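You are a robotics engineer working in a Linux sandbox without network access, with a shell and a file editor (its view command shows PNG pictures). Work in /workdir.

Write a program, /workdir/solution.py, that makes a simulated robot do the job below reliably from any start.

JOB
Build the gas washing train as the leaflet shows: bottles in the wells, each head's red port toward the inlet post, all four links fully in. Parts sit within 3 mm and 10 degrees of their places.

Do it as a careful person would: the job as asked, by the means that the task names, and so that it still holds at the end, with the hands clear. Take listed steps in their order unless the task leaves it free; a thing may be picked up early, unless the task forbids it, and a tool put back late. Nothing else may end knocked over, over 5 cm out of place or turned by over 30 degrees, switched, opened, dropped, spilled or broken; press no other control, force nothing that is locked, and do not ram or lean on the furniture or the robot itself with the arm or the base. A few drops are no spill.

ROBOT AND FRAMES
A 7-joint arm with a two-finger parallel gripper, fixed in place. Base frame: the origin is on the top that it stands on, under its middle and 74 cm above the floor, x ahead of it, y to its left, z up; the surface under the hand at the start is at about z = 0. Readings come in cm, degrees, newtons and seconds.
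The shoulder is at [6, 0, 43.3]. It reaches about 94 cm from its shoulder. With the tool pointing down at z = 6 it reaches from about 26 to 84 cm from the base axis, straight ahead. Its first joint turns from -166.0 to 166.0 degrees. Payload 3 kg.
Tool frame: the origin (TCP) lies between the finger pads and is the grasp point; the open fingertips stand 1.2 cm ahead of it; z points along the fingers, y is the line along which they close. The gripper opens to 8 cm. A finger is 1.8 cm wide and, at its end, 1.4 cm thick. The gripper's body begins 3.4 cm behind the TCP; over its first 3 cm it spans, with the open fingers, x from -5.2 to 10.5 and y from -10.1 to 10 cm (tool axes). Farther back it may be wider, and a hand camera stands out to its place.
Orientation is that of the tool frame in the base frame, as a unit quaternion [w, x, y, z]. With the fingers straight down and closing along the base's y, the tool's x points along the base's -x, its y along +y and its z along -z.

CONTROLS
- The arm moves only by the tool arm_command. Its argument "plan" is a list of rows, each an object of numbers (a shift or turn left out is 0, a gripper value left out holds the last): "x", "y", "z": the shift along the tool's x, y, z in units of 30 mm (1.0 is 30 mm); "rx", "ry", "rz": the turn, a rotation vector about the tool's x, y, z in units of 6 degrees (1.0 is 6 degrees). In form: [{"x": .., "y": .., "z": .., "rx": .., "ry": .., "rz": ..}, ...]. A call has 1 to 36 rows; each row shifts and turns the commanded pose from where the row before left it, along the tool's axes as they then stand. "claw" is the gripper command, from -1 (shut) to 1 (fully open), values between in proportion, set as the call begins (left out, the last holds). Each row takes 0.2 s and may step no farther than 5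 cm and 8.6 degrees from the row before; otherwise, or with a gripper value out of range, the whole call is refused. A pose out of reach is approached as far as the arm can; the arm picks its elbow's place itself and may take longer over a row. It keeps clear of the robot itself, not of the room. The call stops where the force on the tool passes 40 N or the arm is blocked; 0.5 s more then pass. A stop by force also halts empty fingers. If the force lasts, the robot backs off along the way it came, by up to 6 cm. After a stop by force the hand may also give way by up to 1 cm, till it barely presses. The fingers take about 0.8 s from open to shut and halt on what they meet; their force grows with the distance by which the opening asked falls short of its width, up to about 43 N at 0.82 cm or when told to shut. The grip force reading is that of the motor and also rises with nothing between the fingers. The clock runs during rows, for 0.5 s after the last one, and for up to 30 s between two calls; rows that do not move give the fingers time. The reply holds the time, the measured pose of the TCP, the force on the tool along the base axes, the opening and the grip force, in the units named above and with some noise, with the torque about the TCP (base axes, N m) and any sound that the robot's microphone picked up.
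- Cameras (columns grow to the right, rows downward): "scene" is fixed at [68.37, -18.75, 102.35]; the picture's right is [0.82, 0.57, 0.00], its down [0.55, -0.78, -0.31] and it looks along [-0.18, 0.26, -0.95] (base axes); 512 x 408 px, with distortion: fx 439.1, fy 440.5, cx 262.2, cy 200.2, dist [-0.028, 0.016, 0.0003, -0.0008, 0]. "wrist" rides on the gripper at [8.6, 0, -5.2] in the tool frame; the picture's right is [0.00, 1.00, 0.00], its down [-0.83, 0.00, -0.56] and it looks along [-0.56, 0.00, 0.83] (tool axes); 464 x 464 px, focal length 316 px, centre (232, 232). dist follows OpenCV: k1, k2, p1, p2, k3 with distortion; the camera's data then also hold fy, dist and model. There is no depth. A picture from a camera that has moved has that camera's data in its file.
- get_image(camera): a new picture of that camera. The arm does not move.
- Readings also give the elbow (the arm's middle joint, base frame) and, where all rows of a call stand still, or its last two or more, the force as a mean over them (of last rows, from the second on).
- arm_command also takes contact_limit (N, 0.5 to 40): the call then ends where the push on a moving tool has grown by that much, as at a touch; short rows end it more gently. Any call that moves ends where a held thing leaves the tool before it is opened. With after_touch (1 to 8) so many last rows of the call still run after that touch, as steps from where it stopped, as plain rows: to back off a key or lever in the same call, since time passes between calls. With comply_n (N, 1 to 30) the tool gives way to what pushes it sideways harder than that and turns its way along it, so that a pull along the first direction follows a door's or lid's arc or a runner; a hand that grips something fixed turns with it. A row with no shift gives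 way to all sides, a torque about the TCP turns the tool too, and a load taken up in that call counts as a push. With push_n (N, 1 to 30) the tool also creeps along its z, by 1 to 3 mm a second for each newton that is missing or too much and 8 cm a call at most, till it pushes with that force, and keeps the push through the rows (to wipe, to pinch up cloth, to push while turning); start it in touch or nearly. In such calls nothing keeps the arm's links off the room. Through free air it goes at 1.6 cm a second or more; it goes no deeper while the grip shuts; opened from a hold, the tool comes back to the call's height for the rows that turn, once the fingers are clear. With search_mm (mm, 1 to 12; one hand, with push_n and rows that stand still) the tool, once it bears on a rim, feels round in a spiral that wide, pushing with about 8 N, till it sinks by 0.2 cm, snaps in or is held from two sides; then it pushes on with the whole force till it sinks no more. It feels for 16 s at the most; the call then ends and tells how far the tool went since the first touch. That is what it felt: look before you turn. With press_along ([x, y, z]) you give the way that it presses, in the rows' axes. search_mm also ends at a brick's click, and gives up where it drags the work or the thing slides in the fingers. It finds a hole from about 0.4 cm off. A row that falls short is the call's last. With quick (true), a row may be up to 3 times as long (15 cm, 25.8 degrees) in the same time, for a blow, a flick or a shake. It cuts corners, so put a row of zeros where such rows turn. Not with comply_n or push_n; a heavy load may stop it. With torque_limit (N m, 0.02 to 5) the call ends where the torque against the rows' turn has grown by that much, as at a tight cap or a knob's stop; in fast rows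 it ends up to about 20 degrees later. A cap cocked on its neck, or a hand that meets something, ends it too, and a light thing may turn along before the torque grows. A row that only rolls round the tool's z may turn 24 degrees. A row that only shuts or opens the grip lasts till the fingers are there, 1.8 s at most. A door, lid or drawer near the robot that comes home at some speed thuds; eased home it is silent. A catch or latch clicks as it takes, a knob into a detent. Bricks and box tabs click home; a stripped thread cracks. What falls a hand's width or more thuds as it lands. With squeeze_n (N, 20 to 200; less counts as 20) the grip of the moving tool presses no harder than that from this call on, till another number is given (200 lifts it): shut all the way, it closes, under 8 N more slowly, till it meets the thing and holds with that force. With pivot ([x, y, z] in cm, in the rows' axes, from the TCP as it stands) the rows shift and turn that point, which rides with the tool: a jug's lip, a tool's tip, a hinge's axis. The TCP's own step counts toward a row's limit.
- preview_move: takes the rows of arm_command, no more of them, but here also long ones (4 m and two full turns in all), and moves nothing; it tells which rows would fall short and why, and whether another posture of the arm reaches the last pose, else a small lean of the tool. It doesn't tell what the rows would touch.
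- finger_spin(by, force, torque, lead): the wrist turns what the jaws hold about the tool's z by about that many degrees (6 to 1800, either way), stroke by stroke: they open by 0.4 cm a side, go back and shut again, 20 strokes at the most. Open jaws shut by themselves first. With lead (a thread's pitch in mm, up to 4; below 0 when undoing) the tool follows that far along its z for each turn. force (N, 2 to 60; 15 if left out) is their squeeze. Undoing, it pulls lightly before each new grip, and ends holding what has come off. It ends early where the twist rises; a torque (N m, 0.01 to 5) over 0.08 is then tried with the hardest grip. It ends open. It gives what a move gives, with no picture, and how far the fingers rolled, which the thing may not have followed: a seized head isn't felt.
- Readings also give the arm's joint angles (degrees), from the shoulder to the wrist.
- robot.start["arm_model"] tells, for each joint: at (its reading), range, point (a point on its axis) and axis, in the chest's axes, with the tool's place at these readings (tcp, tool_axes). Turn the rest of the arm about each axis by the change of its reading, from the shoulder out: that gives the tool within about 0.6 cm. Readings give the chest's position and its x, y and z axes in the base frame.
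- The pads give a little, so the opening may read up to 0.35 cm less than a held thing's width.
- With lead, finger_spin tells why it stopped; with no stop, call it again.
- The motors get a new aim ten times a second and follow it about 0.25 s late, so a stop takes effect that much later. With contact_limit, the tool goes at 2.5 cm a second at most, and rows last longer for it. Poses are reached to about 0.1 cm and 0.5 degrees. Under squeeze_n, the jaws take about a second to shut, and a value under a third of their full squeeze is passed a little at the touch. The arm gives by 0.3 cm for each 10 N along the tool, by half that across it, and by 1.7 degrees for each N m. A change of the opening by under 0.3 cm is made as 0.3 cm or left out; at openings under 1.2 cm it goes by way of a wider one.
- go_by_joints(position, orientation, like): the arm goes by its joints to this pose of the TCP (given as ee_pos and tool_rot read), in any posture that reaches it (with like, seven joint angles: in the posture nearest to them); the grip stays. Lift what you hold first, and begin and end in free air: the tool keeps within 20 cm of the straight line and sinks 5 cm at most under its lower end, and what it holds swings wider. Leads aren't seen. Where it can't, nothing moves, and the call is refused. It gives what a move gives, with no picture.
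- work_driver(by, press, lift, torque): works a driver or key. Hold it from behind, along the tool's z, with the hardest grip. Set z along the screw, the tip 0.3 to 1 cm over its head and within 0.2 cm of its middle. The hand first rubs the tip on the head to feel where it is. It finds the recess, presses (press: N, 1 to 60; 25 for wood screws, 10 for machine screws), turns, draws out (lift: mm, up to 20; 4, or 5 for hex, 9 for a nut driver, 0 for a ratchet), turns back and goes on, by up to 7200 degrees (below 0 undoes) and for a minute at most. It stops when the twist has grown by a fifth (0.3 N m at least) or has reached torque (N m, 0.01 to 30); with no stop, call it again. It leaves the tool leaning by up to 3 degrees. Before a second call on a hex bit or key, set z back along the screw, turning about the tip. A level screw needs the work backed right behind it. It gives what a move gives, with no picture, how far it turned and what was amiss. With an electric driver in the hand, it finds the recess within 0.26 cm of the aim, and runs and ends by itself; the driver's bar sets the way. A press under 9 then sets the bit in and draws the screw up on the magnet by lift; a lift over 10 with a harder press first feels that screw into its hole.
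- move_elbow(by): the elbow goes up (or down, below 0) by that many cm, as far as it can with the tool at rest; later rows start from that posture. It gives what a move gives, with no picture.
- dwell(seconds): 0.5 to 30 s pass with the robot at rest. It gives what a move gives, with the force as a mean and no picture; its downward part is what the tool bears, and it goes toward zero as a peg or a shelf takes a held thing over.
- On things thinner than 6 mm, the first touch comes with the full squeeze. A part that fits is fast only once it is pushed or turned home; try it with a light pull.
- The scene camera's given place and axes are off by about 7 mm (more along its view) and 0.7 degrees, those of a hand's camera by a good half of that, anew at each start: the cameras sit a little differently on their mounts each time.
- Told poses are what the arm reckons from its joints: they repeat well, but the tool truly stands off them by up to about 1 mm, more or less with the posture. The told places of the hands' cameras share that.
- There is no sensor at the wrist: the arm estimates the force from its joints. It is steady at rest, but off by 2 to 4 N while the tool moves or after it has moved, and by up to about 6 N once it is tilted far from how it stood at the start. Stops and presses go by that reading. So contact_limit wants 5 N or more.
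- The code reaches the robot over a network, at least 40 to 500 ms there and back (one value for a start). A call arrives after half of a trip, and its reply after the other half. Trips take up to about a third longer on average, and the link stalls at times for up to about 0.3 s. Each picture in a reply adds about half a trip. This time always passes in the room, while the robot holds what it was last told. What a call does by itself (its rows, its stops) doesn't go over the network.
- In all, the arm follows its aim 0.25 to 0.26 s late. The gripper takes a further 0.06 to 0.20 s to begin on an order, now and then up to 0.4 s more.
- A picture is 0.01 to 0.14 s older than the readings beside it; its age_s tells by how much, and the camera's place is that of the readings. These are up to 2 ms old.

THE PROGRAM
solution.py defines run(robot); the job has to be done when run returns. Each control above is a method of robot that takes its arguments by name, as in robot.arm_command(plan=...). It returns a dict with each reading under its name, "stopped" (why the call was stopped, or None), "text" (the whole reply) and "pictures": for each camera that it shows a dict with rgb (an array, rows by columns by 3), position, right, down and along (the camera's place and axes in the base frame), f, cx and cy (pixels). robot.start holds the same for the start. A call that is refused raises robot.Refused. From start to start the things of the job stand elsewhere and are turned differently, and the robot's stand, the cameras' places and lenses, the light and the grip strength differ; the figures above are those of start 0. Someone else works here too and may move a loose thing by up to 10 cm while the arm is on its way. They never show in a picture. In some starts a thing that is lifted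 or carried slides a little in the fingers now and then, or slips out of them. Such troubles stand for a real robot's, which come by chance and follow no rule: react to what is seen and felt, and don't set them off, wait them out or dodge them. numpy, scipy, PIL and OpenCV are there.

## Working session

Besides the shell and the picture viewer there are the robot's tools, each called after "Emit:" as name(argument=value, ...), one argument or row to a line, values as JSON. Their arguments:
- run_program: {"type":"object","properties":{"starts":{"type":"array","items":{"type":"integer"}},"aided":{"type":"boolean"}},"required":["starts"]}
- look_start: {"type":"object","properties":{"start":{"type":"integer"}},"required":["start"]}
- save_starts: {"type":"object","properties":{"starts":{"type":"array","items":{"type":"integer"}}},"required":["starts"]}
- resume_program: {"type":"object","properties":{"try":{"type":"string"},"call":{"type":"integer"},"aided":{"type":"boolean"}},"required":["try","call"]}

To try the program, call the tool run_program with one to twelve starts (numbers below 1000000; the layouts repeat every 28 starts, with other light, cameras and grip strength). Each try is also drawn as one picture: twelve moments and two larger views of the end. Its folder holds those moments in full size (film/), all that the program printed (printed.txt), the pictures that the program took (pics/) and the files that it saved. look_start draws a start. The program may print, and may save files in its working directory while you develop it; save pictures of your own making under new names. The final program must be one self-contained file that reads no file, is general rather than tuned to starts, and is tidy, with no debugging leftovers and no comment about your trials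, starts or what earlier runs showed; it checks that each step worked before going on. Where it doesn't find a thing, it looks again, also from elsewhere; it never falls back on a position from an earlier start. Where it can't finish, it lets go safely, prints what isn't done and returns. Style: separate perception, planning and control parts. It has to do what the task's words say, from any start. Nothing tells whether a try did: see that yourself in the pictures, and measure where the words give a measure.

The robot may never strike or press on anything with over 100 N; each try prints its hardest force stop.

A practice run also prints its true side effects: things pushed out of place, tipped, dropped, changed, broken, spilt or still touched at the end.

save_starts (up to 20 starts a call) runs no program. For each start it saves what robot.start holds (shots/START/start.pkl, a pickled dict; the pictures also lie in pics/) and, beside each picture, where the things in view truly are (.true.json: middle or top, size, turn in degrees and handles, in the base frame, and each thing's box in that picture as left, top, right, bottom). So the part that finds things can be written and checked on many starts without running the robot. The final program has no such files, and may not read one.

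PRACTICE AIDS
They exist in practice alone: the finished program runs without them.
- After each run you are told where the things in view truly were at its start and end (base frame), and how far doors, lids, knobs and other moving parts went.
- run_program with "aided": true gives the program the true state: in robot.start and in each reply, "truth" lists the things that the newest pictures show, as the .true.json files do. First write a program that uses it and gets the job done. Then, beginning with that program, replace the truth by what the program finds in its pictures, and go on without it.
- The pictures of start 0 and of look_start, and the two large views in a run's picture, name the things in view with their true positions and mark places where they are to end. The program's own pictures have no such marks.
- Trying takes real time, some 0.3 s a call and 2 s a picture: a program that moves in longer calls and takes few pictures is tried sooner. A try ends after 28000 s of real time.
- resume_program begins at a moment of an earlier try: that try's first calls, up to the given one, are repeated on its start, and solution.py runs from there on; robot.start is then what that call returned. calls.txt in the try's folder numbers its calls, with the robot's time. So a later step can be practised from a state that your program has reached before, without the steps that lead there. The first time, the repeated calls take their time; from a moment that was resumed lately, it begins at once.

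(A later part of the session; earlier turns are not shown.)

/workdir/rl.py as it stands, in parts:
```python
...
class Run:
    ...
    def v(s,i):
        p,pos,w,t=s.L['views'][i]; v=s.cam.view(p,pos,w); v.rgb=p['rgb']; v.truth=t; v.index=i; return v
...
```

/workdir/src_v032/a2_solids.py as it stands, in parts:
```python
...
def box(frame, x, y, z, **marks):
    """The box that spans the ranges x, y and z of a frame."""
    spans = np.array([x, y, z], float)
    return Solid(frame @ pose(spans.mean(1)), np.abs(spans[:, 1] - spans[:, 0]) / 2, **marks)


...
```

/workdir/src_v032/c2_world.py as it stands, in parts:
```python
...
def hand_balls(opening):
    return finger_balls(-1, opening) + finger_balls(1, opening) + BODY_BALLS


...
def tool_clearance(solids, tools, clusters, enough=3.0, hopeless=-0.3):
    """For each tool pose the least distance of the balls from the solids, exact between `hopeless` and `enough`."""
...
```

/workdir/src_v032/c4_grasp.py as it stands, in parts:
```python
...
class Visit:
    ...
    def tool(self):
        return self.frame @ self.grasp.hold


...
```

Emit:
run_program(
  starts=[281,282,283,286,287,291,293,297,298,303,304,307],
)

```text
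start 281: the program ran to its end; ended at 861 s after 473 calls; force stops 1, the hardest at 40 N; side effects: none; picture: runs/032_start281/film.png
truly, at the start (base frame, cm): gas washing bottle middle [50.0, -1.9, 5.3], turned 98.0 degrees; bottle head middle [78.0, 1.4, 6.9], turned 25.0 degrees; tube link middle [32.6, 20.9, 3.3], turned 13.0 degrees; gas washing bottle middle [18.1, 20.0, 1.6], turned -89.0 degrees; bottle head middle [78.0, 7.6, 6.9], turned -40.0 degrees; tube link middle [54.6, 5.1, 3.3], turned -148.0 degrees; gas washing bottle middle [53.7, 29.3, 2.3], turned -3.0 degrees; bottle head middle [78.0, 13.8, 6.9], turned 15.0 degrees; tube link middle [46.1, 5.9, 3.3], turned 126.0 degrees; gas washing bottle middle [27.8, 5.2, 5.3], turned 0.0 degrees; bottle head middle [78.0, 20.0, 6.9], turned -20.0 degrees; tube link middle [87.3, 14.5, 0.9], turned -11.0 degrees; gas train leaflet middle [53.8, 42.9, 13.3], turned -3.0 degrees
truly, at the end (base frame, cm): gas washing bottle middle [48.9, 13.6, 6.5], turned 53.0 degrees; bottle head middle [48.9, 13.6, 8.3], turned 1.0 degrees; tube link middle [63.0, 13.7, 13.9], turned 2.0 degrees; gas washing bottle middle [60.2, 13.6, 6.5], turned -94.0 degrees; bottle head middle [60.2, 13.6, 8.3], turned 1.0 degrees; tube link middle [57.3, 13.6, 13.9], turned 180.0 degrees; gas washing bottle middle [65.7, 13.7, 6.5], turned -35.0 degrees; bottle head middle [65.7, 13.8, 8.3], turned 2.0 degrees; tube link middle [51.7, 13.6, 13.9], turned 180.0 degrees; gas washing bottle middle [54.5, 13.7, 6.5], turned -90.0 degrees; bottle head middle [54.6, 13.6, 8.3], turned 1.0 degrees; tube link middle [46.2, 13.6, 13.9], turned -1.0 degrees; bottle block middle [54.0, 13.7, 6.9],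 turned 0.0 degrees; gas train kit board middle [54.5, 10.7, 4.7], turned 0.0 degrees; gas train leaflet middle [53.8, 42.9, 13.3], turned -3.0 degrees
The gas washing train is built.

start 282: the program ran to its end; ended at 718 s after 402 calls; force stops 0; side effects: none; picture: runs/032_start282/film.png
truly, at the start (base frame, cm): gas washing bottle middle [35.1, -3.6, 5.3], turned -139.0 degrees; bottle head middle [78.0, -3.6, 6.9], turned 25.0 degrees; tube link middle [50.1, -6.5, 3.3], turned -180.0 degrees; gas washing bottle middle [26.2, -8.2, 5.3], turned 99.0 degrees; bottle head middle [78.0, 2.6, 6.9], turned -40.0 degrees; tube link middle [61.2, 1.4, 3.3], turned -172.0 degrees; gas washing bottle middle [28.2, 17.8, 5.3], turned -156.0 degrees; bottle head middle [78.0, 8.8, 6.9], turned 15.0 degrees; tube link middle [52.1, 0.5, 3.3], turned -146.0 degrees; gas washing bottle middle [27.8, 0.2, 5.3], turned 0.0 degrees; bottle head middle [78.0, 15.0, 6.9], turned -20.0 degrees; tube link middle [85.2, -4.7, 1.7], turned -9.0 degrees; gas train leaflet middle [45.5, 37.1, 13.3], turned -10.0 degrees
truly, at the end (base frame, cm): gas washing bottle middle [65.7, 8.7, 6.5], turned -151.0 degrees; bottle head middle [48.9, 8.7, 8.3], turned 1.0 degrees; tube link middle [51.7, 8.7, 13.9], turned 180.0 degrees; gas washing bottle middle [48.9, 8.7, 6.5], turned 10.0 degrees; bottle head middle [60.2, 8.7, 8.3], turned 0.0 degrees; tube link middle [57.3, 8.7, 13.9], turned -178.0 degrees; gas washing bottle middle [60.2, 8.7, 6.5], turned 39.0 degrees; bottle head middle [65.8, 8.7, 8.3], turned 0.0 degrees; tube link middle [62.9, 8.7, 13.9], turned -179.0 degrees; gas washing bottle middle [54.6, 8.7, 6.5], turned -75.0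 degrees; bottle head middle [54.6, 8.6, 8.3], turned -1.0 degrees; tube link middle [46.1, 8.7, 13.9], turned 180.0 degrees; bottle block middle [54.0, 8.7, 6.9], turned 0.0 degrees; gas train kit board middle [54.5, 5.7, 4.7], turned 0.0 degrees; gas train leaflet middle [45.5, 37.1, 13.3], turned -10.0 degrees
The gas washing train is built.

start 283: the program ran to its end; ended at 502 s after 312 calls; force stops 0; side effects: none; picture: runs/032_start283/film.png
truly, at the start (base frame, cm): gas washing bottle middle [40.6, -8.9, 5.3], turned -144.0 degrees; bottle head middle [59.7, -57.7, 6.9], turned -20.0 degrees; tube link middle [33.5, -27.3, 3.3], turned -135.0 degrees; gas washing bottle middle [32.8, -17.3, 5.3], turned -140.0 degrees; bottle head middle [64.1, -53.3, 6.9], turned -85.0 degrees; tube link middle [40.4, -38.7, 3.3], turned -45.0 degrees; gas washing bottle middle [21.4, -23.4, 5.3], turned 23.0 degrees; bottle head middle [68.4, -48.9, 6.9], turned -30.0 degrees; tube link middle [52.7, -44.5, 3.3], turned 6.0 degrees; gas washing bottle middle [26.9, -19.5, 5.3], turned -45.0 degrees; bottle head middle [72.8, -44.5, 6.9], turned -65.0 degrees; tube link middle [59.5, -27.3, 3.3], turned 58.0 degrees; bottle block middle [51.4, -32.0, 6.9], turned -45.0 degrees; gas train kit board middle [49.6, -34.5, 4.7], turned -45.0 degrees; gas train leaflet middle [75.2, -14.7, 13.3], turned -62.0 degrees
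truly, at the end (base frame, cm): gas washing bottle middle [55.8, -36.4, 6.5], turned -159.0 degrees; bottle head middle [47.8, -28.4, 8.3], turned -44.0 degrees; tube link middle [49.9, -30.5, 13.9], turned -45.0 degrees; gas washing bottle middle [47.8, -28.4, 6.5], turned -169.0 degrees; bottle head middle [55.8, -36.4, 8.3], turned -43.0 degrees; tube link middle [45.9, -26.5, 13.9], turned -45.0 degrees; gas washing bottle middle [59.7, -40.3, 6.5], turned -52.0 degrees; bottle head middle [59.8, -40.3, 8.3], turned -44.0 degrees; tube link middle [57.8, -38.4, 13.9], turned -46.0 degrees; gas washing bottle middle [51.8, -32.4, 6.5], turned -135.0 degrees; bottle head middle [51.9, -32.4, 8.3], turned -44.0 degrees; tube link middle [53.8, -34.4, 13.9], turned 135.0 degrees; bottle block middle [51.4, -32.0, 6.9], turned -45.0 degrees; gas train kit board middle [49.6, -34.5, 4.7], turned -45.0 degrees; gas train leaflet middle [75.2, -14.7, 13.3], turned -62.0 degrees
The gas washing train is built.

start 286: the program ran to its end; ended at 661 s after 373 calls; force stops 0; side effects: none; picture: runs/032_start286/film.png
truly, at the start (base frame, cm): gas washing bottle middle [45.1, 25.7, 1.6], turned -178.0 degrees; bottle head middle [83.0, -3.6, 6.9], turned 25.0 degrees; tube link middle [39.8, 1.0, 3.3], turned 152.0 degrees; gas washing bottle middle [32.9, 15.5, 5.3], turned -154.0 degrees; bottle head middle [83.0, 2.6, 6.9], turned -40.0 degrees; tube link middle [52.2, -0.5, 3.3], turned 3.0 degrees; gas washing bottle middle [60.6, 17.1, 5.3], turned 94.0 degrees; bottle head middle [83.0, 8.8, 6.9], turned 15.0 degrees; tube link middle [61.5, 1.9, 3.3], turned -152.0 degrees; gas washing bottle middle [32.8, 0.2, 5.3], turned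 0.0 degrees; bottle head middle [83.0, 15.0, 6.9], turned -20.0 degrees; tube link middle [45.0, 1.3, 3.3], turned -114.0 degrees; bottle block middle [59.0, 8.7, 6.9], turned 0.0 degrees
truly, at the end (base frame, cm): gas washing bottle middle [65.1, 8.7, 6.5], turned -59.0 degrees; bottle head middle [53.9, 8.7, 8.3], turned 1.0 degrees; tube link middle [62.4, 8.7, 13.9], turned 1.0 degrees; gas washing bottle middle [53.9, 8.7, 6.5], turned -153.0 degrees; bottle head middle [65.1, 8.8, 8.3], turned 1.0 degrees; tube link middle [56.7, 8.7, 13.9], turned 0.0 degrees; gas washing bottle middle [70.8, 8.7, 6.5], turned 49.0 degrees; bottle head middle [70.7, 8.7, 8.3], turned 0.0 degrees; tube link middle [51.1, 8.6, 13.9], turned -180.0 degrees; gas washing bottle middle [59.6, 8.7, 6.5], turned -105.0 degrees; bottle head middle [59.5, 8.7, 8.3], turned 1.0 degrees; tube link middle [67.9, 8.7, 13.9], turned -1.0 degrees; bottle block middle [59.0, 8.7, 6.9], turned 0.0 degrees; gas train kit board middle [59.5, 5.7, 4.7], turned 0.0 degrees; gas train leaflet middle [71.0, 34.1, 13.3], turned -3.0 degrees
The gas washing train is built.

start 287: the program ran to its end; ended at 736 s after 406 calls; force stops 0; side effects: none; picture: runs/032_start287/film.png
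truly, at the start (base frame, cm): gas washing bottle middle [40.9, -6.9, 5.3], turned 149.0 degrees; bottle head middle [59.7, -57.7, 6.9], turned -20.0 degrees; tube link middle [35.2, -9.9, 3.3], turned -70.0 degrees; gas washing bottle middle [26.2, -28.1, 5.3], turned 159.0 degrees; bottle head middle [64.1, -53.3, 6.9], turned -85.0 degrees; tube link middle [43.1, -36.2, 3.3], turned -87.0 degrees; gas washing bottle middle [15.5, -17.0, 1.6], turned 44.0 degrees; bottle head middle [68.4, -48.9, 6.9], turned -30.0 degrees; tube link middle [49.5, -47.8, 3.3], turned -152.0 degrees; gas washing bottle middle [26.9, -19.5, 5.3], turned -45.0 degrees; bottle head middle [72.8, -44.5, 6.9], turned -65.0 degrees; tube link middle [30.1, -37.6, 1.1], turned 144.0 degrees
truly, at the end (base frame, cm): gas washing bottle middle [47.8, -28.4, 6.5], turned 74.0 degrees; bottle head middle [47.8, -28.4, 8.3], turned -44.0 degrees; tube link middle [57.7, -38.4, 13.9], turned -43.0 degrees; gas washing bottle middle [59.7, -40.3, 6.5], turned 159.0 degrees; bottle head middle [55.6, -36.4, 8.3], turned -44.0 degrees; tube link middle [53.7, -34.5, 13.9], turned -46.0 degrees; gas washing bottle middle [55.7, -36.4, 6.5], turned 106.0 degrees; bottle head middle [59.7, -40.3, 8.3], turned -44.0 degrees; tube link middle [49.7, -30.4, 13.9], turned 134.0 degrees; gas washing bottle middle [51.8, -32.4, 6.5], turned -75.0 degrees; bottle head middle [51.7, -32.5, 8.3], turned -45.0 degrees; tube link middle [45.8, -26.5, 13.9], turned -45.0 degrees; bottle block middle [51.4, -32.0, 6.9], turned -45.0 degrees; gas train kit board middle [49.6, -34.5, 4.7], turned -45.0 degrees; gas train leaflet middle [70.0, -11.1, 13.3], turned -48.0 degrees
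The gas washing train is built.

start 291: the program ran to its end; ended at 708 s after 414 calls; force stops 0; side effects: none; picture: runs/032_start291/film.png
truly, at the start (base frame, cm): gas washing bottle middle [21.6, 48.9, 2.4], turned 155.0 degrees; bottle head middle [64.8, 52.6, 6.9], turned 70.0 degrees; tube link middle [34.2, 20.0, 3.3], turned -30.0 degrees; gas washing bottle middle [37.0, 32.7, 5.3], turned 18.0 degrees; bottle head middle [60.4, 57.0, 6.9], turned 5.0 degrees; tube link middle [45.8, 33.3, 3.3], turned 45.0 degrees; gas washing bottle middle [28.6, 55.6, 3.0], turned 62.0 degrees; bottle head middle [56.0, 61.4, 6.9], turned 60.0 degrees; tube link middle [51.1, 46.4, 3.3], turned -36.0 degrees; gas washing bottle middle [26.6, 19.8, 5.3], turned 45.0 degrees; bottle head middle [51.6, 65.8, 6.9], turned 25.0 degrees; tube link middle [50.0, 30.2, 1.7], turned -130.0 degrees; bottle block middle [39.1, 44.3, 6.9], turned 45.0 degrees; gas train kit board middle [41.6, 42.6, 4.7], turned 45.0 degrees; gas train leaflet middle [21.1, 65.9, 13.3], turned 39.0 degrees
truly, at the end (base frame, cm): gas washing bottle middle [43.5, 48.7, 6.5], turned -162.0 degrees; bottle head middle [35.5, 40.7, 8.3], turned 45.0 degrees; tube link middle [37.6, 42.8, 13.9], turned 45.0 degrees; gas washing bottle middle [47.4, 52.6, 6.5], turned -12.0 degrees; bottle head middle [43.5, 48.7, 8.3], turned 45.0 degrees; tube link middle [41.5, 46.8, 13.9], turned 45.0 degrees; gas washing bottle middle [39.5, 44.7, 6.5], turned 131.0 degrees; bottle head middle [47.5, 52.6, 8.3], turned 45.0 degrees; tube link middle [45.5, 50.7, 13.9], turned 45.0 degrees; gas washing bottle middle [35.5, 40.7, 6.5], turned 15.0 degrees; bottle head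 middle [39.5, 44.8, 8.3], turned 45.0 degrees; tube link middle [33.5, 38.7, 13.9], turned -135.0 degrees; bottle block middle [39.1, 44.3, 6.9], turned 45.0 degrees; gas train kit board middle [41.6, 42.6, 4.7], turned 45.0 degrees; gas train leaflet middle [21.1, 65.9, 13.3], turned 39.0 degrees
The gas washing train is built.

start 293: the program ran to its end; ended at 604 s after 392 calls; force stops 1, the hardest at 40 N; side effects: none; picture: runs/032_start293/film.png
truly, at the start (base frame, cm): gas washing bottle middle [32.8, 16.6, 5.3], turned -163.0 degrees; bottle head middle [78.0, -3.6, 6.9], turned 25.0 degrees; tube link middle [72.0, -0.3, 3.3], turned -139.0 degrees; gas washing bottle middle [26.7, 15.8, 5.3], turned -63.0 degrees; bottle head middle [78.0, 2.6, 6.9], turned -40.0 degrees; tube link middle [63.0, 0.5, 3.3], turned 141.0 degrees; gas washing bottle middle [48.3, 16.9, 5.3], turned 72.0 degrees; bottle head middle [78.0, 8.8, 6.9], turned 15.0 degrees; tube link middle [55.0, 1.0, 3.3], turned -82.0 degrees; gas washing bottle middle [27.8, 0.2, 5.3], turned 0.0 degrees; bottle head middle [78.0, 15.0, 6.9], turned -20.0 degrees; tube link middle [84.4, 14.6, 1.7], turned -45.0 degrees; gas train leaflet middle [63.4, 35.8, 13.3], turned -12.0 degrees
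truly, at the end (base frame, cm): gas washing bottle middle [60.2, 8.7, 6.5], turned 137.0 degrees; bottle head middle [48.9, 8.7, 8.3], turned 2.0 degrees; tube link middle [51.7, 8.6, 13.9], turned 179.0 degrees; gas washing bottle middle [54.6, 8.7, 6.5], turned 147.0 degrees; bottle head middle [60.2, 8.6, 8.3], turned 2.0 degrees; tube link middle [57.3, 8.6, 13.9], turned 180.0 degrees; gas washing bottle middle [65.7, 8.7, 6.5], turned 102.0 degrees; bottle head middle [65.8, 8.7, 8.3], turned 1.0 degrees; tube link middle [63.0, 8.7, 13.9], turned 1.0 degrees; gas washing bottle middle [48.9, 8.7, 6.5], turned -120.0 degrees; bottle head middle [54.6, 8.6, 8.3], turned 0.0 degrees; tube link middle [46.2, 8.7, 13.9], turned -1.0 degrees; bottle block middle [54.0, 8.7, 6.9], turned 0.0 degrees; gas train kit board middle [54.5, 5.7, 4.7], turned 0.0 degrees; gas train leaflet middle [63.4, 35.8, 13.3], turned -12.0 degrees
The gas washing train is built.

start 297: the program ran to its end; ended at 926 s after 520 calls; force stops 0; side effects: none; picture: runs/032_start297/film.png
truly, at the start (base frame, cm): gas washing bottle middle [61.5, -2.8, 5.3], turned -2.0 degrees; bottle head middle [83.0, 1.4, 6.9], turned 25.0 degrees; tube link middle [43.1, -2.4, 1.7], turned -131.0 degrees; gas washing bottle middle [54.1, 24.8, 5.3], turned -132.0 degrees; bottle head middle [83.0, 7.6, 6.9], turned -40.0 degrees; tube link middle [54.0, 7.0, 3.3], turned -5.0 degrees; gas washing bottle middle [24.0, 18.6, 1.6], turned -91.0 degrees; bottle head middle [83.0, 13.8, 6.9], turned 15.0 degrees; tube link middle [61.7, 5.6, 3.3], turned -27.0 degrees; gas washing bottle middle [32.8, 5.2, 5.3], turned 0.0 degrees; bottle head middle [83.0, 20.0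, 6.9], turned -20.0 degrees; tube link middle [88.6, -9.2, 0.7], turned 101.0 degrees; gas train leaflet middle [58.0, 42.3, 13.3], turned -6.0 degrees; bottle block middle [59.0, 13.7, 6.9], turned 0.0 degrees; gas train kit board middle [59.5, 10.7, 4.7], turned 0.0 degrees
truly, at the end (base frame, cm): gas washing bottle middle [70.7, 13.7, 6.5], turned -2.0 degrees; bottle head middle [53.9, 13.7, 8.3], turned 0.0 degrees; tube link middle [56.8, 13.7, 13.9], turned 1.0 degrees; gas washing bottle middle [53.9, 13.7, 6.5], turned -163.0 degrees; bottle head middle [65.1, 13.7, 8.3], turned 0.0 degrees; tube link middle [62.4, 13.7, 13.9], turned 0.0 degrees; gas washing bottle middle [65.1, 13.7, 6.5], turned 180.0 degrees; bottle head middle [70.8, 13.7, 8.3], turned 0.0 degrees; tube link middle [68.0, 13.7, 13.9], turned 0.0 degrees; gas washing bottle middle [59.6, 13.7, 6.5], turned -105.0 degrees; bottle head middle [59.5, 13.7, 8.3], turned 1.0 degrees; tube link middle [51.2, 13.7, 13.9], turned 0.0 degrees; bottle block middle [59.0, 13.7, 6.9], turned 0.0 degrees; gas train kit board middle [59.5, 10.7, 4.7], turned 0.0 degrees; gas train leaflet middle [58.0, 42.3, 13.3], turned -6.0 degrees
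the link is not in the fingers; looking again
The gas washing train is built.

start 298: the program ran to its end; ended at 675 s after 373 calls; force stops 0; side effects: none; picture: runs/032_start298/film.png
truly, at the start (base frame, cm): gas washing bottle middle [64.2, 20.3, 5.3], turned 108.0 degrees; bottle head middle [78.0, 1.4, 6.9], turned 25.0 degrees; tube link middle [40.3, -0.1, 3.3], turned 171.0 degrees; gas washing bottle middle [29.0, -0.7, 5.3], turned -72.0 degrees; bottle head middle [78.0, 7.6, 6.9], turned -40.0 degrees; tube link middle [48.8, 1.1, 3.3], turned 116.0 degrees; bottle head middle [78.0, 13.8, 6.9], turned 15.0 degrees; tube link middle [56.4, 6.3, 3.3], turned 167.0 degrees; gas washing bottle middle [27.8, 5.2, 5.3], turned 0.0 degrees; bottle head middle [78.0, 20.0, 6.9], turned -20.0 degrees; tube link middle [72.9, 19.4, 3.3], turned -102.0 degrees; bottle block middle [54.0, 13.7, 6.9], turned 0.0 degrees; gas train kit board middle [54.5, 10.7, 4.7], turned 0.0 degrees; gas train leaflet middle [49.9, 41.7, 13.3], turned -5.0 degrees
truly, at the end (base frame, cm): gas washing bottle middle [54.5, 13.7, 6.5], turned 93.0 degrees; bottle head middle [49.0, 13.7, 8.3], turned 0.0 degrees; tube link middle [51.7, 13.7, 13.9], turned 180.0 degrees; gas washing bottle middle [48.9, 13.7, 6.5], turned 168.0 degrees; bottle head middle [60.2, 13.7, 8.3], turned 0.0 degrees; tube link middle [57.3, 13.7, 13.9], turned 179.0 degrees; gas washing bottle middle [60.2, 13.7, 6.5], turned -5.0 degrees; bottle head middle [65.8, 13.7, 8.3], turned 0.0 degrees; tube link middle [62.9, 13.7, 13.9], turned 180.0 degrees; gas washing bottle middle [65.8, 13.7, 6.5], turned -120.0 degrees; bottle head middle [54.6, 13.7, 8.3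], turned 2.0 degrees; tube link middle [46.1, 13.7, 13.9], turned -180.0 degrees; bottle block middle [54.0, 13.7, 6.9], turned 0.0 degrees; gas train kit board middle [54.5, 10.7, 4.7], turned 0.0 degrees; gas train leaflet middle [49.9, 41.8, 13.3], turned -5.0 degrees
The gas washing train is built.

start 303: the program ran to its end; ended at 892 s after 451 calls; force stops 0; side effects: none; picture: runs/032_start303/film.png
truly, at the start (base frame, cm): gas washing bottle middle [32.2, -5.8, 5.3], turned -26.0 degrees; bottle head middle [83.0, -3.6, 6.9], turned 25.0 degrees; tube link middle [67.4, 16.1, 3.3], turned 39.0 degrees; gas washing bottle middle [23.1, 17.5, 1.6], turned 88.0 degrees; bottle head middle [83.0, 2.6, 6.9], turned -40.0 degrees; tube link middle [55.3, 1.9, 3.3], turned 48.0 degrees; gas washing bottle middle [49.5, 19.9, 5.3], turned 61.0 degrees; bottle head middle [83.0, 8.8, 6.9], turned 15.0 degrees; tube link middle [63.2, -3.8, 3.3], turned 0.0 degrees; gas washing bottle middle [32.8, 0.2, 5.3], turned 0.0 degrees; bottle head middle [83.0, 15.0, 6.9], turned -20.0 degrees; tube link middle [79.3, 21.4, 1.3], turned -146.0 degrees; gas train leaflet middle [57.5, 37.5, 13.3], turned 10.0 degrees; bottle block middle [59.0, 8.7, 6.9], turned 0.0 degrees; gas train kit board middle [59.5, 5.7, 4.7], turned 0.0 degrees
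truly, at the end (base frame, cm): gas washing bottle middle [53.9, 8.7, 6.5], turned -131.0 degrees; bottle head middle [54.0, 8.6, 8.3], turned 0.0 degrees; tube link middle [68.0, 8.7, 13.9], turned 1.0 degrees; gas washing bottle middle [65.2, 8.7, 6.5], turned 132.0 degrees; bottle head middle [65.2, 8.7, 8.3], turned 1.0 degrees; tube link middle [56.8, 8.7, 13.9], turned -179.0 degrees; gas washing bottle middle [70.8, 8.7, 6.5], turned 75.0 degrees; bottle head middle [70.8, 8.7, 8.3], turned 0.0 degrees; tube link middle [62.5, 8.7, 13.9], turned 0.0 degrees; gas washing bottle middle [59.6, 8.7, 6.5], turned -60.0 degrees; bottle head middle [59.6, 8.7, 8.3], turned 0.0 degrees; tube link middle [51.2, 8.7, 13.9], turned -1.0 degrees; bottle block middle [59.0, 8.7, 6.9], turned 0.0 degrees; gas train kit board middle [59.5, 5.7, 4.7], turned 0.0 degrees; gas train leaflet middle [57.5, 37.5, 13.3], turned 10.0 degrees
a link is not where it should be; looking again
The gas washing train is built.

start 304: the program ran to its end; ended at 738 s after 418 calls; force stops 0; side effects: none; picture: runs/032_start304/film.png
truly, at the start (base frame, cm): gas washing bottle middle [35.2, 5.3, 5.3], turned 108.0 degrees; bottle head middle [78.0, 1.4, 6.9], turned 25.0 degrees; tube link middle [59.7, 21.3, 3.3], turned -114.0 degrees; gas washing bottle middle [48.8, 29.6, 1.6], turned -173.0 degrees; bottle head middle [78.0, 7.6, 6.9], turned -40.0 degrees; tube link middle [50.9, 5.0, 3.3], turned 128.0 degrees; gas washing bottle middle [38.0, 21.5, 5.3], turned 159.0 degrees; bottle head middle [78.0, 13.8, 6.9], turned 15.0 degrees; tube link middle [58.2, 1.2, 3.3], turned 0.0 degrees; gas washing bottle middle [27.8, 5.2, 5.3], turned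 0.0 degrees; bottle head middle [78.0, 20.0, 6.9], turned -20.0 degrees; tube link middle [67.2, 27.0, 0.9], turned -165.0 degrees; gas train leaflet middle [50.6, 43.5, 13.3], turned -8.0 degrees; bottle block middle [54.0, 13.7, 6.9], turned 0.0 degrees; gas train kit board middle [54.5, 10.7, 4.7], turned 0.0 degrees
truly, at the end (base frame, cm): gas washing bottle middle [65.7, 13.7, 6.5], turned 77.0 degrees; bottle head middle [49.0, 13.7, 8.3], turned 0.0 degrees; tube link middle [62.9, 13.7, 13.9], turned -178.0 degrees; gas washing bottle middle [60.2, 13.7, 6.5], turned -46.0 degrees; bottle head middle [60.2, 13.7, 8.3], turned 0.0 degrees; tube link middle [57.3, 13.7, 13.9], turned -180.0 degrees; gas washing bottle middle [54.6, 13.7, 6.5], turned 129.0 degrees; bottle head middle [65.8, 13.7, 8.3], turned -1.0 degrees; tube link middle [51.8, 13.7, 13.9], turned 0.0 degrees; gas washing bottle middle [49.0, 13.7, 6.5], turned -135.0 degrees; bottle head middle [54.6, 13.7, 8.3], turned 0.0 degrees; tube link middle [46.2, 13.7, 13.9], turned 0.0 degrees; bottle block middle [54.0, 13.7, 6.9], turned 0.0 degrees; gas train kit board middle [54.5, 10.7, 4.7], turned 0.0 degrees; gas train leaflet middle [50.6, 43.5, 13.3], turned -8.0 degrees
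the link is not in the fingers; looking again
The gas washing train is built.

start 307: the program ran to its end; ended at 714 s after 360 calls; force stops 0; side effects: none; picture: runs/032_start307/film.png
truly, at the start (base frame, cm): gas washing bottle middle [60.5, -39.7, 5.3], turned -22.0 degrees; bottle head middle [52.6, -64.8, 6.9], turned -20.0 degrees; tube link middle [28.3, -34.7, 3.3], turned -83.0 degrees; gas washing bottle middle [11.9, -29.3, 5.3], turned -41.0 degrees; bottle head middle [57.0, -60.4, 6.9], turned -85.0 degrees; tube link middle [38.1, -45.5, 3.3], turned -74.0 degrees; gas washing bottle middle [18.8, -37.2, 5.3], turned 68.0 degrees; bottle head middle [61.4, -56.0, 6.9], turned -30.0 degrees; tube link middle [45.0, -50.3, 3.3], turned -95.0 degrees; gas washing bottle middle [19.8, -26.6, 5.3], turned -45.0 degrees; bottle head middle [65.8, -51.6, 6.9], turned -65.0 degrees; tube link middle [44.8, -29.1, 3.3], turned -68.0 degrees; bottle block middle [44.3, -39.1, 6.9], turned -45.0 degrees; gas train kit board middle [42.6, -41.6, 4.7], turned -45.0 degrees; gas train leaflet middle [61.4, -17.3, 13.3], turned -37.0 degrees
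truly, at the end (base frame, cm): gas washing bottle middle [48.7, -43.5, 6.5], turned -37.0 degrees; bottle head middle [40.7, -35.6, 8.3], turned -45.0 degrees; tube link middle [42.8, -37.6, 13.9], turned -45.0 degrees; gas washing bottle middle [52.6, -47.4, 6.5], turned -10.0 degrees; bottle head middle [48.7, -43.5, 8.3], turned -43.0 degrees; tube link middle [50.7, -45.5, 13.9], turned -46.0 degrees; gas washing bottle middle [40.7, -35.5, 6.5], turned -52.0 degrees; bottle head middle [52.6, -47.4, 8.3], turned -46.0 degrees; tube link middle [46.7, -41.6, 13.9], turned -45.0 degrees; gas washing bottle middle [44.7, -39.5, 6.5], turned -30.0 degrees; bottle head middle [44.7, -39.5, 8.3], turned -45.0 degrees; tube link middle [38.7, -33.5, 13.9], turned 135.0 degrees; bottle block middle [44.3, -39.1, 6.9], turned -45.0 degrees; gas train kit board middle [42.6, -41.6, 4.7], turned -45.0 degrees; gas train leaflet middle [61.4, -17.3, 13.3], turned -37.0 degrees
The gas washing train is built.
```

```bash
cd /workdir; for r in 032_start281 032_start293; do echo == $r; ls runs/$r; grep -n -i "stop" runs/$r/dev.txt | cut -c1-260 | head -20; done; cat lg.sh; cat dev.py | head -120
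```

```text
== 032_start281
calls.txt
dev.txt
film
film.png
log.pkl
pics
printed.txt
solution.py
23: 156.4 #79   stop: stopped in row 10: the force on the tool changed by as much as was ask F [-0.9, 0.3, 0.9] w 1.19 at [66.52, 22.57, 5.74]
39: 252.5 #124   stop: stopped in row 9: the force on the tool changed by as much as was aske F [1.0, 0.1, 0.2] w 3.17 at [54.43, 13.6, 9.44]
45: 296.7 #146   stop: stopped in row 21: the force on the tool changed by as much as was ask F [-0.8, -1.5, -0.3] w 3.1 at [26.98, 7.12, 3.07]
66: 347.3 #174   stop: stopped in row 9: the force on the tool changed by as much as was aske F [-1.1, -1.5, 1.5] w 3.06 at [60.3, 13.42, 9.06]
72: 390.1 #195   stop: stopped in row 21: the force on the tool changed by as much as was ask F [1.4, 0.9, -0.1] w 3.02 at [27.03, 9.58, 2.69]
92: 437.4 #222   stop: stopped in row 9: the force on the tool changed by as much as was aske F [-3.5, 0.8, 2.4] w 3.1 at [65.76, 13.43, 9.94]
102: 468.6 #242   stop: stopped in row 9: the force on the tool changed by as much as was aske F [-1.4, -0.4, 0.7] w 3.13 at [48.98, 13.67, 9.4]
112: 499.9 #262   stop: stopped in row 6: the force on the tool changed by as much as was aske F [-0.6, 0.1, 1.4] w 3.31 at [65.67, 13.71, 12.28]
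122: 532.0 #283   stop: stopped in row 6: the force on the tool changed by as much as was aske F [-0.4, 0.8, -0.1] w 3.31 at [60.16, 13.71, 12.29]
132: 565.2 #305   stop: stopped in row 6: the force on the tool changed by as much as was aske F [-0.8, -0.6, 1.1] w 3.31 at [54.43, 13.58, 12.21]
142: 598.5 #327   stop: stopped in row 6: the force on the tool changed by as much as was aske F [-1.1, -0.1, 1.5] w 3.31 at [48.84, 13.66, 12.28]
153: 628.1 #347   stop: stopped in row 6: the force on the tool changed by as much as was aske F [-0.5, -0.3, 2.0] w 1.22 at [62.91, 13.68, 15.24]
164: 659.0 #369   stop: stopped in row 6: the force on the tool changed by as much as was aske F [0.3, -0.6, -0.4] w 1.22 at [57.31, 13.57, 15.1]
175: 688.5 #390   stop: stopped in row 6: the force on the tool changed by as much as was aske F [-0.8, -0.6, -0.6] w 1.22 at [51.77, 13.52, 15.13]
181: 755.0 #414   stop: stopped in row 1: the force on the tool passed its limit at 40 N (the  F [1.1, 1.7, 2.1] w 4.14 at [30.74, 20.61, 2.6]
191: 817.1 #441   stop: stopped in row 10: the force on the tool changed by as much as was ask F [-0.9, -2.5, -1.7] w 4.25 at [30.47, 21.72, 3.91]
201: 849.6 #463   stop: stopped in row 6: the force on the tool changed by as much as was aske F [-0.1, 0.3, 1.0] w 1.22 at [46.12, 13.62, 15.22]
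== 032_start293
calls.txt
dev.txt
film
film.png
log.pkl
pics
printed.txt
solution.py
20: 112.0 #55   stop: stopped in row 19: the force on the tool changed by as much as was ask F [-0.6, 0.6, 0.3] w 1.22 at [65.95, 17.31, 5.36]
42: 160.8 #85   stop: stopped in row 9: the force on the tool changed by as much as was aske F [-0.2, -2.5, -2.5] w 3.08 at [54.48, 8.67, 9.43]
52: 185.5 #105   stop: stopped in row 9: the force on the tool changed by as much as was aske F [1.1, 1.7, -0.5] w 3.15 at [60.11, 8.73, 9.48]
62: 210.9 #126   stop: stopped in row 9: the force on the tool changed by as much as was aske F [-0.3, -0.3, -0.5] w 3.15 at [65.74, 8.74, 9.5]
75: 248.3 #152   stop: stopped in row 9: the force on the tool changed by as much as was aske F [2.3, -0.5, 1.0] w 3.06 at [48.88, 8.62, 9.44]
85: 273.7 #172   stop: stopped in row 6: the force on the tool changed by as much as was aske F [0.3, -0.3, 1.2] w 3.29 at [65.87, 8.74, 12.31]
95: 299.9 #193   stop: stopped in row 6: the force on the tool changed by as much as was aske F [0.3, -1.0, -1.5] w 3.29 at [60.05, 8.67, 12.32]
105: 327.3 #215   stop: stopped in row 6: the force on the tool changed by as much as was aske F [1.2, -0.4, 0.0] w 3.29 at [54.63, 8.68, 12.28]
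115: 355.7 #237   stop: stopped in row 6: the force on the tool changed by as much as was aske F [2.1, 0.2, 0.9] w 3.29 at [48.97, 8.71, 12.3]
126: 380.1 #257   stop: stopped in row 6: the force on the tool changed by as much as was aske F [1.0, 1.3, -1.8] w 1.24 at [63.06, 8.67, 15.21]
137: 404.3 #279   stop: stopped in row 6: the force on the tool changed by as much as was aske F [1.9, 1.5, 1.9] w 1.24 at [57.25, 8.58, 15.24]
148: 429.3 #301   stop: stopped in row 6: the force on the tool changed by as much as was aske F [1.0, 2.1, -1.3] w 1.24 at [51.63, 8.63, 15.12]
154: 495.1 #325   stop: stopped in row 19: the force on the tool changed by as much as was ask F [-0.7, -0.3, -0.3] w 0.5 at [34.98, 3.16, 2.49]
155: 496.2 #326   stop: stopped in row 1: the force on the tool passed its limit at 40 N (the  F [1.0, -0.8, -2.0] w 3.82 at [34.98, 3.13, 2.52]
166: 553.6 #353   stop: stopped in row 10: the force on the tool changed by as much as was ask F [0.8, -1.1, -0.3] w 4.23 at [32.59, 4.74, 4.1]
179: 594.8 #382   stop: stopped in row 6: the force on the tool changed by as much as was aske F [1.8, 0.7, 0.4] w 1.24 at [46.16, 8.69, 15.25]
#!/bin/bash
# short log: lg.sh run [from] [count]
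grep -E "MOVE|TOW|TROUBLE|left the tool|STOCK|FEEL|NONE|home False|Error|blocked|passe|END" runs/$1/dev.txt | cut -c1-${W:-150} | tail -n +${2:-1} | head -${3:-40}

# ---- development logging
import pickle as _pk, time as _tm, traceback as _tb
np.set_printoptions(precision=2,suppress=True,linewidth=200)
_L={'views':[],'events':[],'scenes':[]}; _out=open('dev.txt','w'); _B={}
def _log(*a): print('%6.1f'%_B.get('t',0),'#%d'%_B.get('n',0),*a,file=_out,flush=True)
def _kit(p): return (inverse(_B['b'].scene.kit)@p) if _B['b'].scene.kit is not None else p
def _d(p): q=_kit(p); return '(%.2f %.2f %.2f t%.1f y%.1f)'%(*q[:3,3],angle_between(q[:3,2],UP),heading(q[:3,0]))
def _wrap(cls,name,before=None,after=None):
    f=getattr(cls,name) if cls else globals()[name]
    def g(*a,**k):
        if before: before(*a,**k)
        r=f(*a,**k)
        if after: after(r,*a,**k)
        return r
    if cls: setattr(cls,name,g)
    else: globals()[name]=g
def _read(r,self,reply):
    self.force=np.array(reply['wrist_force'],float); _B['t']=reply['time_s']; _B['n']=_B.get('n',-1)+1
    if reply.get('stopped'): _log('  stop:',reply['stopped'][:70],'F',reply['wrist_force'],'w',reply['width'],'at',reply['ee_pos'])
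_wrap(Arm,'read',after=_read)
_pic=Arm.picture
def _picture(self,camera):
    r=self.robot.get_image(camera=camera); _B['n']+=1; _B['truth']=r.get('truth'); return r['pictures'][camera]
Arm.picture=_picture
def _view(v,self,picture,position,opening):
    v.index=len(_L['views']); _L['views'].append((dict(picture),np.array(position),opening,_B.get('truth')))
_wrap(HandCamera,'view',after=_view)
_MID={'link':2.25,'bottle':4.3,'head':-4.5}; _NM={'link':'tube link','bottle':'gas washing bottle','head':'bottle head'}
def _err(kind,frame):
    T=[t for t in (_B.get('truth') or []) if t['name']==_NM[kind]]
    if not T: return ''
    c=carry(frame,[0,0,_MID[kind]]); t=min(T,key=lambda t:np.linalg.norm(c-t['centre']))
    return 'ERR%s tt%s'%(c-t['centre'],t['tilt'])
def _stock(r,self,*a):
    _log('STOCK',len(_L['views']),'views; missing',self.scene.missing())
    for p in self.scene.parts:
        if not p.seated: _log('   ',p.kind,_d(p.pose),'level' if p.level else '')
_wrap(Lookout,'take_stock',after=_stock)
def _next0(self,j): _L['scenes'].append(_pk.dumps((self.scene.kit,self.scene.leaflet,[(p.kind,p.pose,p.level,p.seated,p.moves) for p in self.scene.parts],j))); _B['c']=_tm.process_time()
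def _next(m,self,j):
    if m is None: return _log('MOVE none')
    ln=lambda v: angle_between(v.tool[:3,2],-UP); g=m.pick.grasp
    _log('MOVE %d'%(len(_L['scenes'])-1),m.part.kind,_d(m.part.pose),'SEAT' if m.seats else 'PARK',_d(m.place.frame),'%s w%.1f lean %.0f/%.0f cost %.1f %.1f cpu %.0f'%('' if g.exact else 'PINCH',g.width,ln(m.pick),ln(m.place),m.pick.cost,m.place.cost,_tm.process_time()-_B['c']),'LOW%d h%.1f yaw %.0f'%(len(m.place.low_way),m.place.low_way[-1][2,3]-m.place.tool[2,3],pose_gap(plumb(m.pick.tool),plumb(m.place.tool))[1]) if m.place.low_way else '')
_wrap(Planner,'next_move',_next0,_next)
_conf=Lookout.confirm
def _confirm(self,part,view):
    f,sh=fit_part(part.kind,[view],part.pose,self.scene.screens(without=[part]),LEVEL); old=part.mark
    _L['events'].append(('confirm',view.index,part.kind,part.pose,f))
    _log('  confirm v%d'%view.index,part.kind,'' if in_sight(part,view,self.scene.screens(without=[part])) else 'HIDDEN',sh,'d',Part(part.kind,f).mark-old,_d(f),_err(part.kind,f))
    return _conf(self,part,view)
Lookout.confirm=_confirm
def _held(r,kind,view,frame):
    _L['events'].append(('held',view.index,kind,frame,r))
    if r is None: return _log('  held v%d NONE'%view.index)
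    a,b=inverse(view.tool)@frame,inverse(view.tool)@r; m=b@inverse(a)
    _log('  held v%d'%view.index,agreement(kind,[view],r,[]),'d',m[:3,3],'rot',Rotation.from_matrix(m[:3,:3]).as_rotvec(degrees=True),_err(kind,r),'w',_B['b'].arm.width)
_wrap(None,'fit_held',after=_held)
_wrap(Lookout,'find_seat',after=lambda r,self,move,view:_log('  seat at',_d(r)))
_wrap(None,'locate_ring',after=lambda r,views,point,trace:_log('   ring',None if r is None else r-point))
_wrap(Builder,'push_home',after=lambda r,self,goal:_log('  home',r,'off',self.arm.pose[:3,3]-self.over(goal,0)[:3,3],'F',self.arm.force))
_wrap(Builder,'carry_low',after=lambda r,self,v:_log('  low done; gap %.2f %.1f'%pose_gap(self.arm.pose,v.low_way[-1]),'F',self.arm.force,'q',self.arm.joints.round(),'top',v.joints.round()))
_wrap(Arm,'feel_for_hole',after=lambda r,self:_log('  FEEL',self.pose[:3,3]))
_wrap(Lookout,'forget',before=lambda self,p:_log('  forget',p.kind,_d(p.pose)))
_ti=Trouble.__init__
def _trouble(self,*a): _log('TROUBLE',*a); Exception.__init__(self,*a)
Trouble.__init__=_trouble
_wrap(Builder,'build',before=lambda self:_B.update(b=self))
MOST_MOVES=32
_run=run
def run(robot):
    go=robot.go_by_joints
    def go2(**k):
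        was=_B['b'].arm.joints.round().astype(int).tolist(); like=np.array(k['like'])
        try: r=go(**k)
        except robot.Refused as e: _log('  REFUSED',was,'->',like.round().astype(int).tolist(),np.array(k['position']),str(e)[:60]); raise
        if np.abs(like-r['joint angles']).max()>6: _log('  POSTURE',like.round().astype(int).tolist(),'got',np.round(r['joint angles']).astype(int).tolist())
        return r
    robot.go_by_joints=go2
    try: _run(robot)
    except Exception: _log(_tb.format_exc()); print(_tb.format_exc()[-600:])
    finally:
        b=_B['b']; _L['error']=b.lookout.camera.error; _L['kit']=b.scene.kit; _L['leaflet']=b.scene.leaflet; _L['mount']=b.lookout.camera.mount
        _L['start']={k:v for k,v in robot.start.items() if k!='pictures'}
        _pk.dump(_L,open('log.pkl','wb')); _log('END cpu %.0f'%_tm.process_time())
```

```bash
cd /workdir && sed -n 176,192p runs/032_start281/dev.txt | cut -c1-230; echo; sed -n 149,168p runs/032_start293/dev.txt | cut -c1-230; sed -n 408,418p runs/032_start281/calls.txt | cut -c1-250;  sed -n 320,330p runs/032_start293/calls.txt | cut -c1-250; grep -l "passed its limit" runs/0[23]*/dev.txt
```

```text
 688.5 #390   home True off [0.02 0.01 0.04] F [-0.8 -0.6 -0.6]
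 691.5 #393   confirm v100 link  [0.82 0.69] d [-0.02 -0.03  0.  ] (-2.81 -0.09 11.60 t0.0 y179.7) 
 691.5 #393 MOVE 15 link (32.41 -1.32 0.81 t88.1 y168.3) PARK (-25.65 4.01 1.64 t90.0 y150.0) PINCH w1.8 lean 23/34 cost 8.3 10.7 cpu 24 
 721.1 #396   confirm v101 link  [0.88 0.67] d [-0.03  0.04  0.  ] (32.44 -1.30 0.81 t88.1 y169.3) 
 725.4 #398   confirm v102 link  [0.76 0.25] d [-0.09  0.12  0.  ] (32.18 -1.15 0.85 t88.6 y165.8) 
 755.0 #414   stop: stopped in row 1: the force on the tool passed its limit at 40 N (the  F [1.1, 1.7, 2.1] w 4.14 at [30.74, 20.61, 2.6]
 757.0 #415   forget link (-25.65 4.01 1.64 t90.0 y150.0)
 771.4 #423 STOCK 108 views; missing []
 771.4 #423     link (-25.37 3.80 1.64 t90.0 y-30.1) level
 771.4 #423 MOVE 16 link (-25.37 3.80 1.64 t90.0 y-30.1) PARK (-24.50 9.00 1.00 t0.0 y30.0)  w4.4 lean 50/40 cost 2.8 4.8 cpu 16 LOW2 h3.0 yaw 60
 794.4 #428   confirm v108 link  [0.88 0.58] d [ 0.03 -0.04  0.  ] (-25.31 3.74 1.64 t90.0 y-29.5) 
 798.4 #430   confirm v109 link  [0.88 0.58] d [-0.02 -0.01  0.  ] (-25.34 3.73 1.64 t90.0 y-29.7) 
 811.2 #436   low done; gap 0.02 0.4 F [-1.  -1.9 -1.8] q [-44.  59.  39. 154. -49.   6. -83.] top [-57.  53.  54. 161. -43.  14. -83.]
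 811.2 #437   held v110 [0.74 0.79] d [-0.04  0.02 -0.03] rot [ 0. -0.  0.]  w 4.25
 812.5 #439   held v111 [0.74 0.79] d [-0.  0.  0.] rot [ 0. -0.  0.]  w 4.25
 817.1 #441   stop: stopped in row 10: the force on the tool changed by as much as was ask F [-0.9, -2.5, -1.7] w 4.25 at [30.47, 21.72, 3.91]
 820.4 #444   confirm v112 link  [0.88 0.44] d [-0.05 -0.24  0.  ] (-24.55 8.76 1.00 t0.0 y31.0) 

 429.3 #301   home True off [-0.01 -0.04  0.02] F [ 1.   2.1 -1.3]
 432.0 #304   confirm v77 link  [0.79 0.69] d [ 0.03 -0.02  0.  ] (-2.82 -0.01 11.60 t0.0 y179.4) 
 432.0 #304 MOVE 12 link (31.47 7.50 1.64 t90.0 y135.1) PARK (-21.50 -5.20 2.19 t90.1 y-180.0) PINCH w0.6 lean 24/24 cost 11.0 14.0 cpu 27 
 464.1 #308   confirm v78 link  [0.82 0.33] d [-0.05  0.03  0.  ] (31.42 7.53 1.64 t90.0 y134.9) 
 468.0 #310   confirm v79 link HIDDEN [0. 0.] d [0. 0. 0.] (31.42 7.53 1.64 t90.0 y134.9) 
 495.1 #325   stop: stopped in row 19: the force on the tool changed by as much as was ask F [-0.7, -0.3, -0.3] w 0.5 at [34.98, 3.16, 2.49]
 496.2 #326   stop: stopped in row 1: the force on the tool passed its limit at 40 N (the  F [1.0, -0.8, -2.0] w 3.82 at [34.98, 3.13, 2.52]
 498.0 #327   forget link (-21.50 -5.20 2.19 t90.1 y-180.0)
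 502.2 #330   POSTURE [2, 4, 1, 161, 10, 31, 89] got [8, 4, -5, 161, 11, 32, 88]
 513.2 #335 STOCK 85 views; missing []
 513.2 #335     link (-21.71 -5.79 1.64 t90.0 y-179.0) level
 513.2 #335 MOVE 13 link (-21.71 -5.79 1.64 t90.0 y-179.0) PARK (-21.50 -3.00 1.00 t0.0 y-30.0)  w4.4 lean 50/40 cost 1.1 6.7 cpu 13 LOW2 h3.0 yaw 149
 532.7 #340   confirm v85 link  [0.76 0.67] d [ 0.   -0.03  0.  ] (-21.68 -5.82 1.64 t90.0 y-179.4) 
 536.2 #342   confirm v86 link  [0.74 0.67] d [0.   0.02 0.  ] (-21.66 -5.80 1.64 t90.0 y-179.7) 
 548.9 #348   low done; gap 0.10 0.2 F [ 0.1 -0.6 -0.8] q [  -8.   28.    3.  160.  124.   43. -192.] top [ -11.   10.    9.  168.  116.   38. -178.]
 548.9 #349   held v87 [0.68 0.6 ] d [-0.01 -0.01 -0.02] rot [ 0. -0. -0.]  w 4.23
 549.8 #351   held v88 [0.65 0.65] d [0. 0. 0.] rot [-0.  0. -0.]  w 4.23
 553.6 #353   stop: stopped in row 10: the force on the tool changed by as much as was ask F [0.8, -1.1, -0.3] w 4.23 at [32.59, 4.74, 4.1]
 556.5 #356   confirm v89 link  [0.88 0.25] d [ 0.08 -0.16  0.  ] (-21.42 -3.16 1.00 t0.0 y-30.6) 
 556.5 #356 MOVE 14 link (-21.42 -3.16 1.00 t0.0 y-30.6) SEAT (-8.40 0.00 11.60 t0.0 y180.0)  w1.3 lean 0/0 cost 1.6 0.5 cpu 1 
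408 743.9 s go_by_joints
409 744.2 s get_image
410 747.5 s arm_command
411 747.8 s get_image
412 749.3 s arm_command
413 753.8 s arm_command
414 755.0 s arm_command
415 757.0 s arm_command
416 758.3 s go_by_joints
417 761.1 s go_by_joints
418 761.4 s get_image
320 486.0 s go_by_joints
321 486.1 s get_image
322 489.3 s arm_command
323 489.3 s get_image
324 490.5 s arm_command
325 495.1 s arm_command
326 496.2 s arm_command
327 498.0 s arm_command
328 499.1 s go_by_joints
329 502.2 s go_by_joints
330 502.3 s get_image
runs/032_start281/dev.txt
runs/032_start293/dev.txt
```

```bash
cd /workdir && cat rl.py; cat > t61.py <<'E'
from rl import *
import sys
for n,vi,pos,ws in (('032_start281',104,[30.74,20.61,2.6],(1.8,2.5,3,4.14)),('032_start293',81,[34.98,3.16,2.49],(0.5,1.5,2.5,3.82))):
    r=Run(n); v=r.v(vi); t=v.tool.copy(); print(n,t[:3,3].round(2),'y axis',t[:3,1].round(2),'z axis',t[:3,2].round(2))
    t[:3,3]=pos
    fl=[box(np.eye(4),(-500,500),(-500,500),(-50,1.0))]
    for w in ws: print(w,tool_clearance(fl,t,hand_balls(w),3,-3).round(2))
E
python3 t61.py
```

```text
from draw import *
import glob
class Run:
    def __init__(s,name):
        s.dir=sorted(glob.glob(f'/workdir/runs/{name}*'),key=len)[0] if not name.startswith('/') else name
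        s.L=L=pickle.load(open(s.dir+'/log.pkl','rb')); s.cam=HandCamera.__new__(HandCamera); s.cam.mount=L['mount']; s.cam.error=L['error']
        s.K=Kinematics(L['start']); s.R=Router(s.K)
    def v(s,i):
        p,pos,w,t=s.L['views'][i]; v=s.cam.view(p,pos,w); v.rgb=p['rgb']; v.truth=t; v.index=i; return v
    def scene(s,i):
        k,l,P,j=pickle.loads(s.L['scenes'][i]); sc=Scene(); sc.kit,sc.leaflet=k,l; sc.parts=[Part(*p) for p in P]; return sc,j
def show(ims,cols=2,scale=1.0): mont(ims,'v/a.png',cols,scale,None)
032_start281 [30.75 20.7   6.13] y axis [-0.5  -0.86  0.01] z axis [ 0.48 -0.29 -0.83]
1.8 [0.04]
2.5 [0.04]
3 [0.03]
4.14 [0.03]
032_start293 [34.94  3.17  5.95] y axis [ 1. -0.  0.] z axis [ 0.01  0.4  -0.91]
0.5 [-0.03]
1.5 [-0.03]
2.5 [-0.03]
3.82 [-0.03]
```

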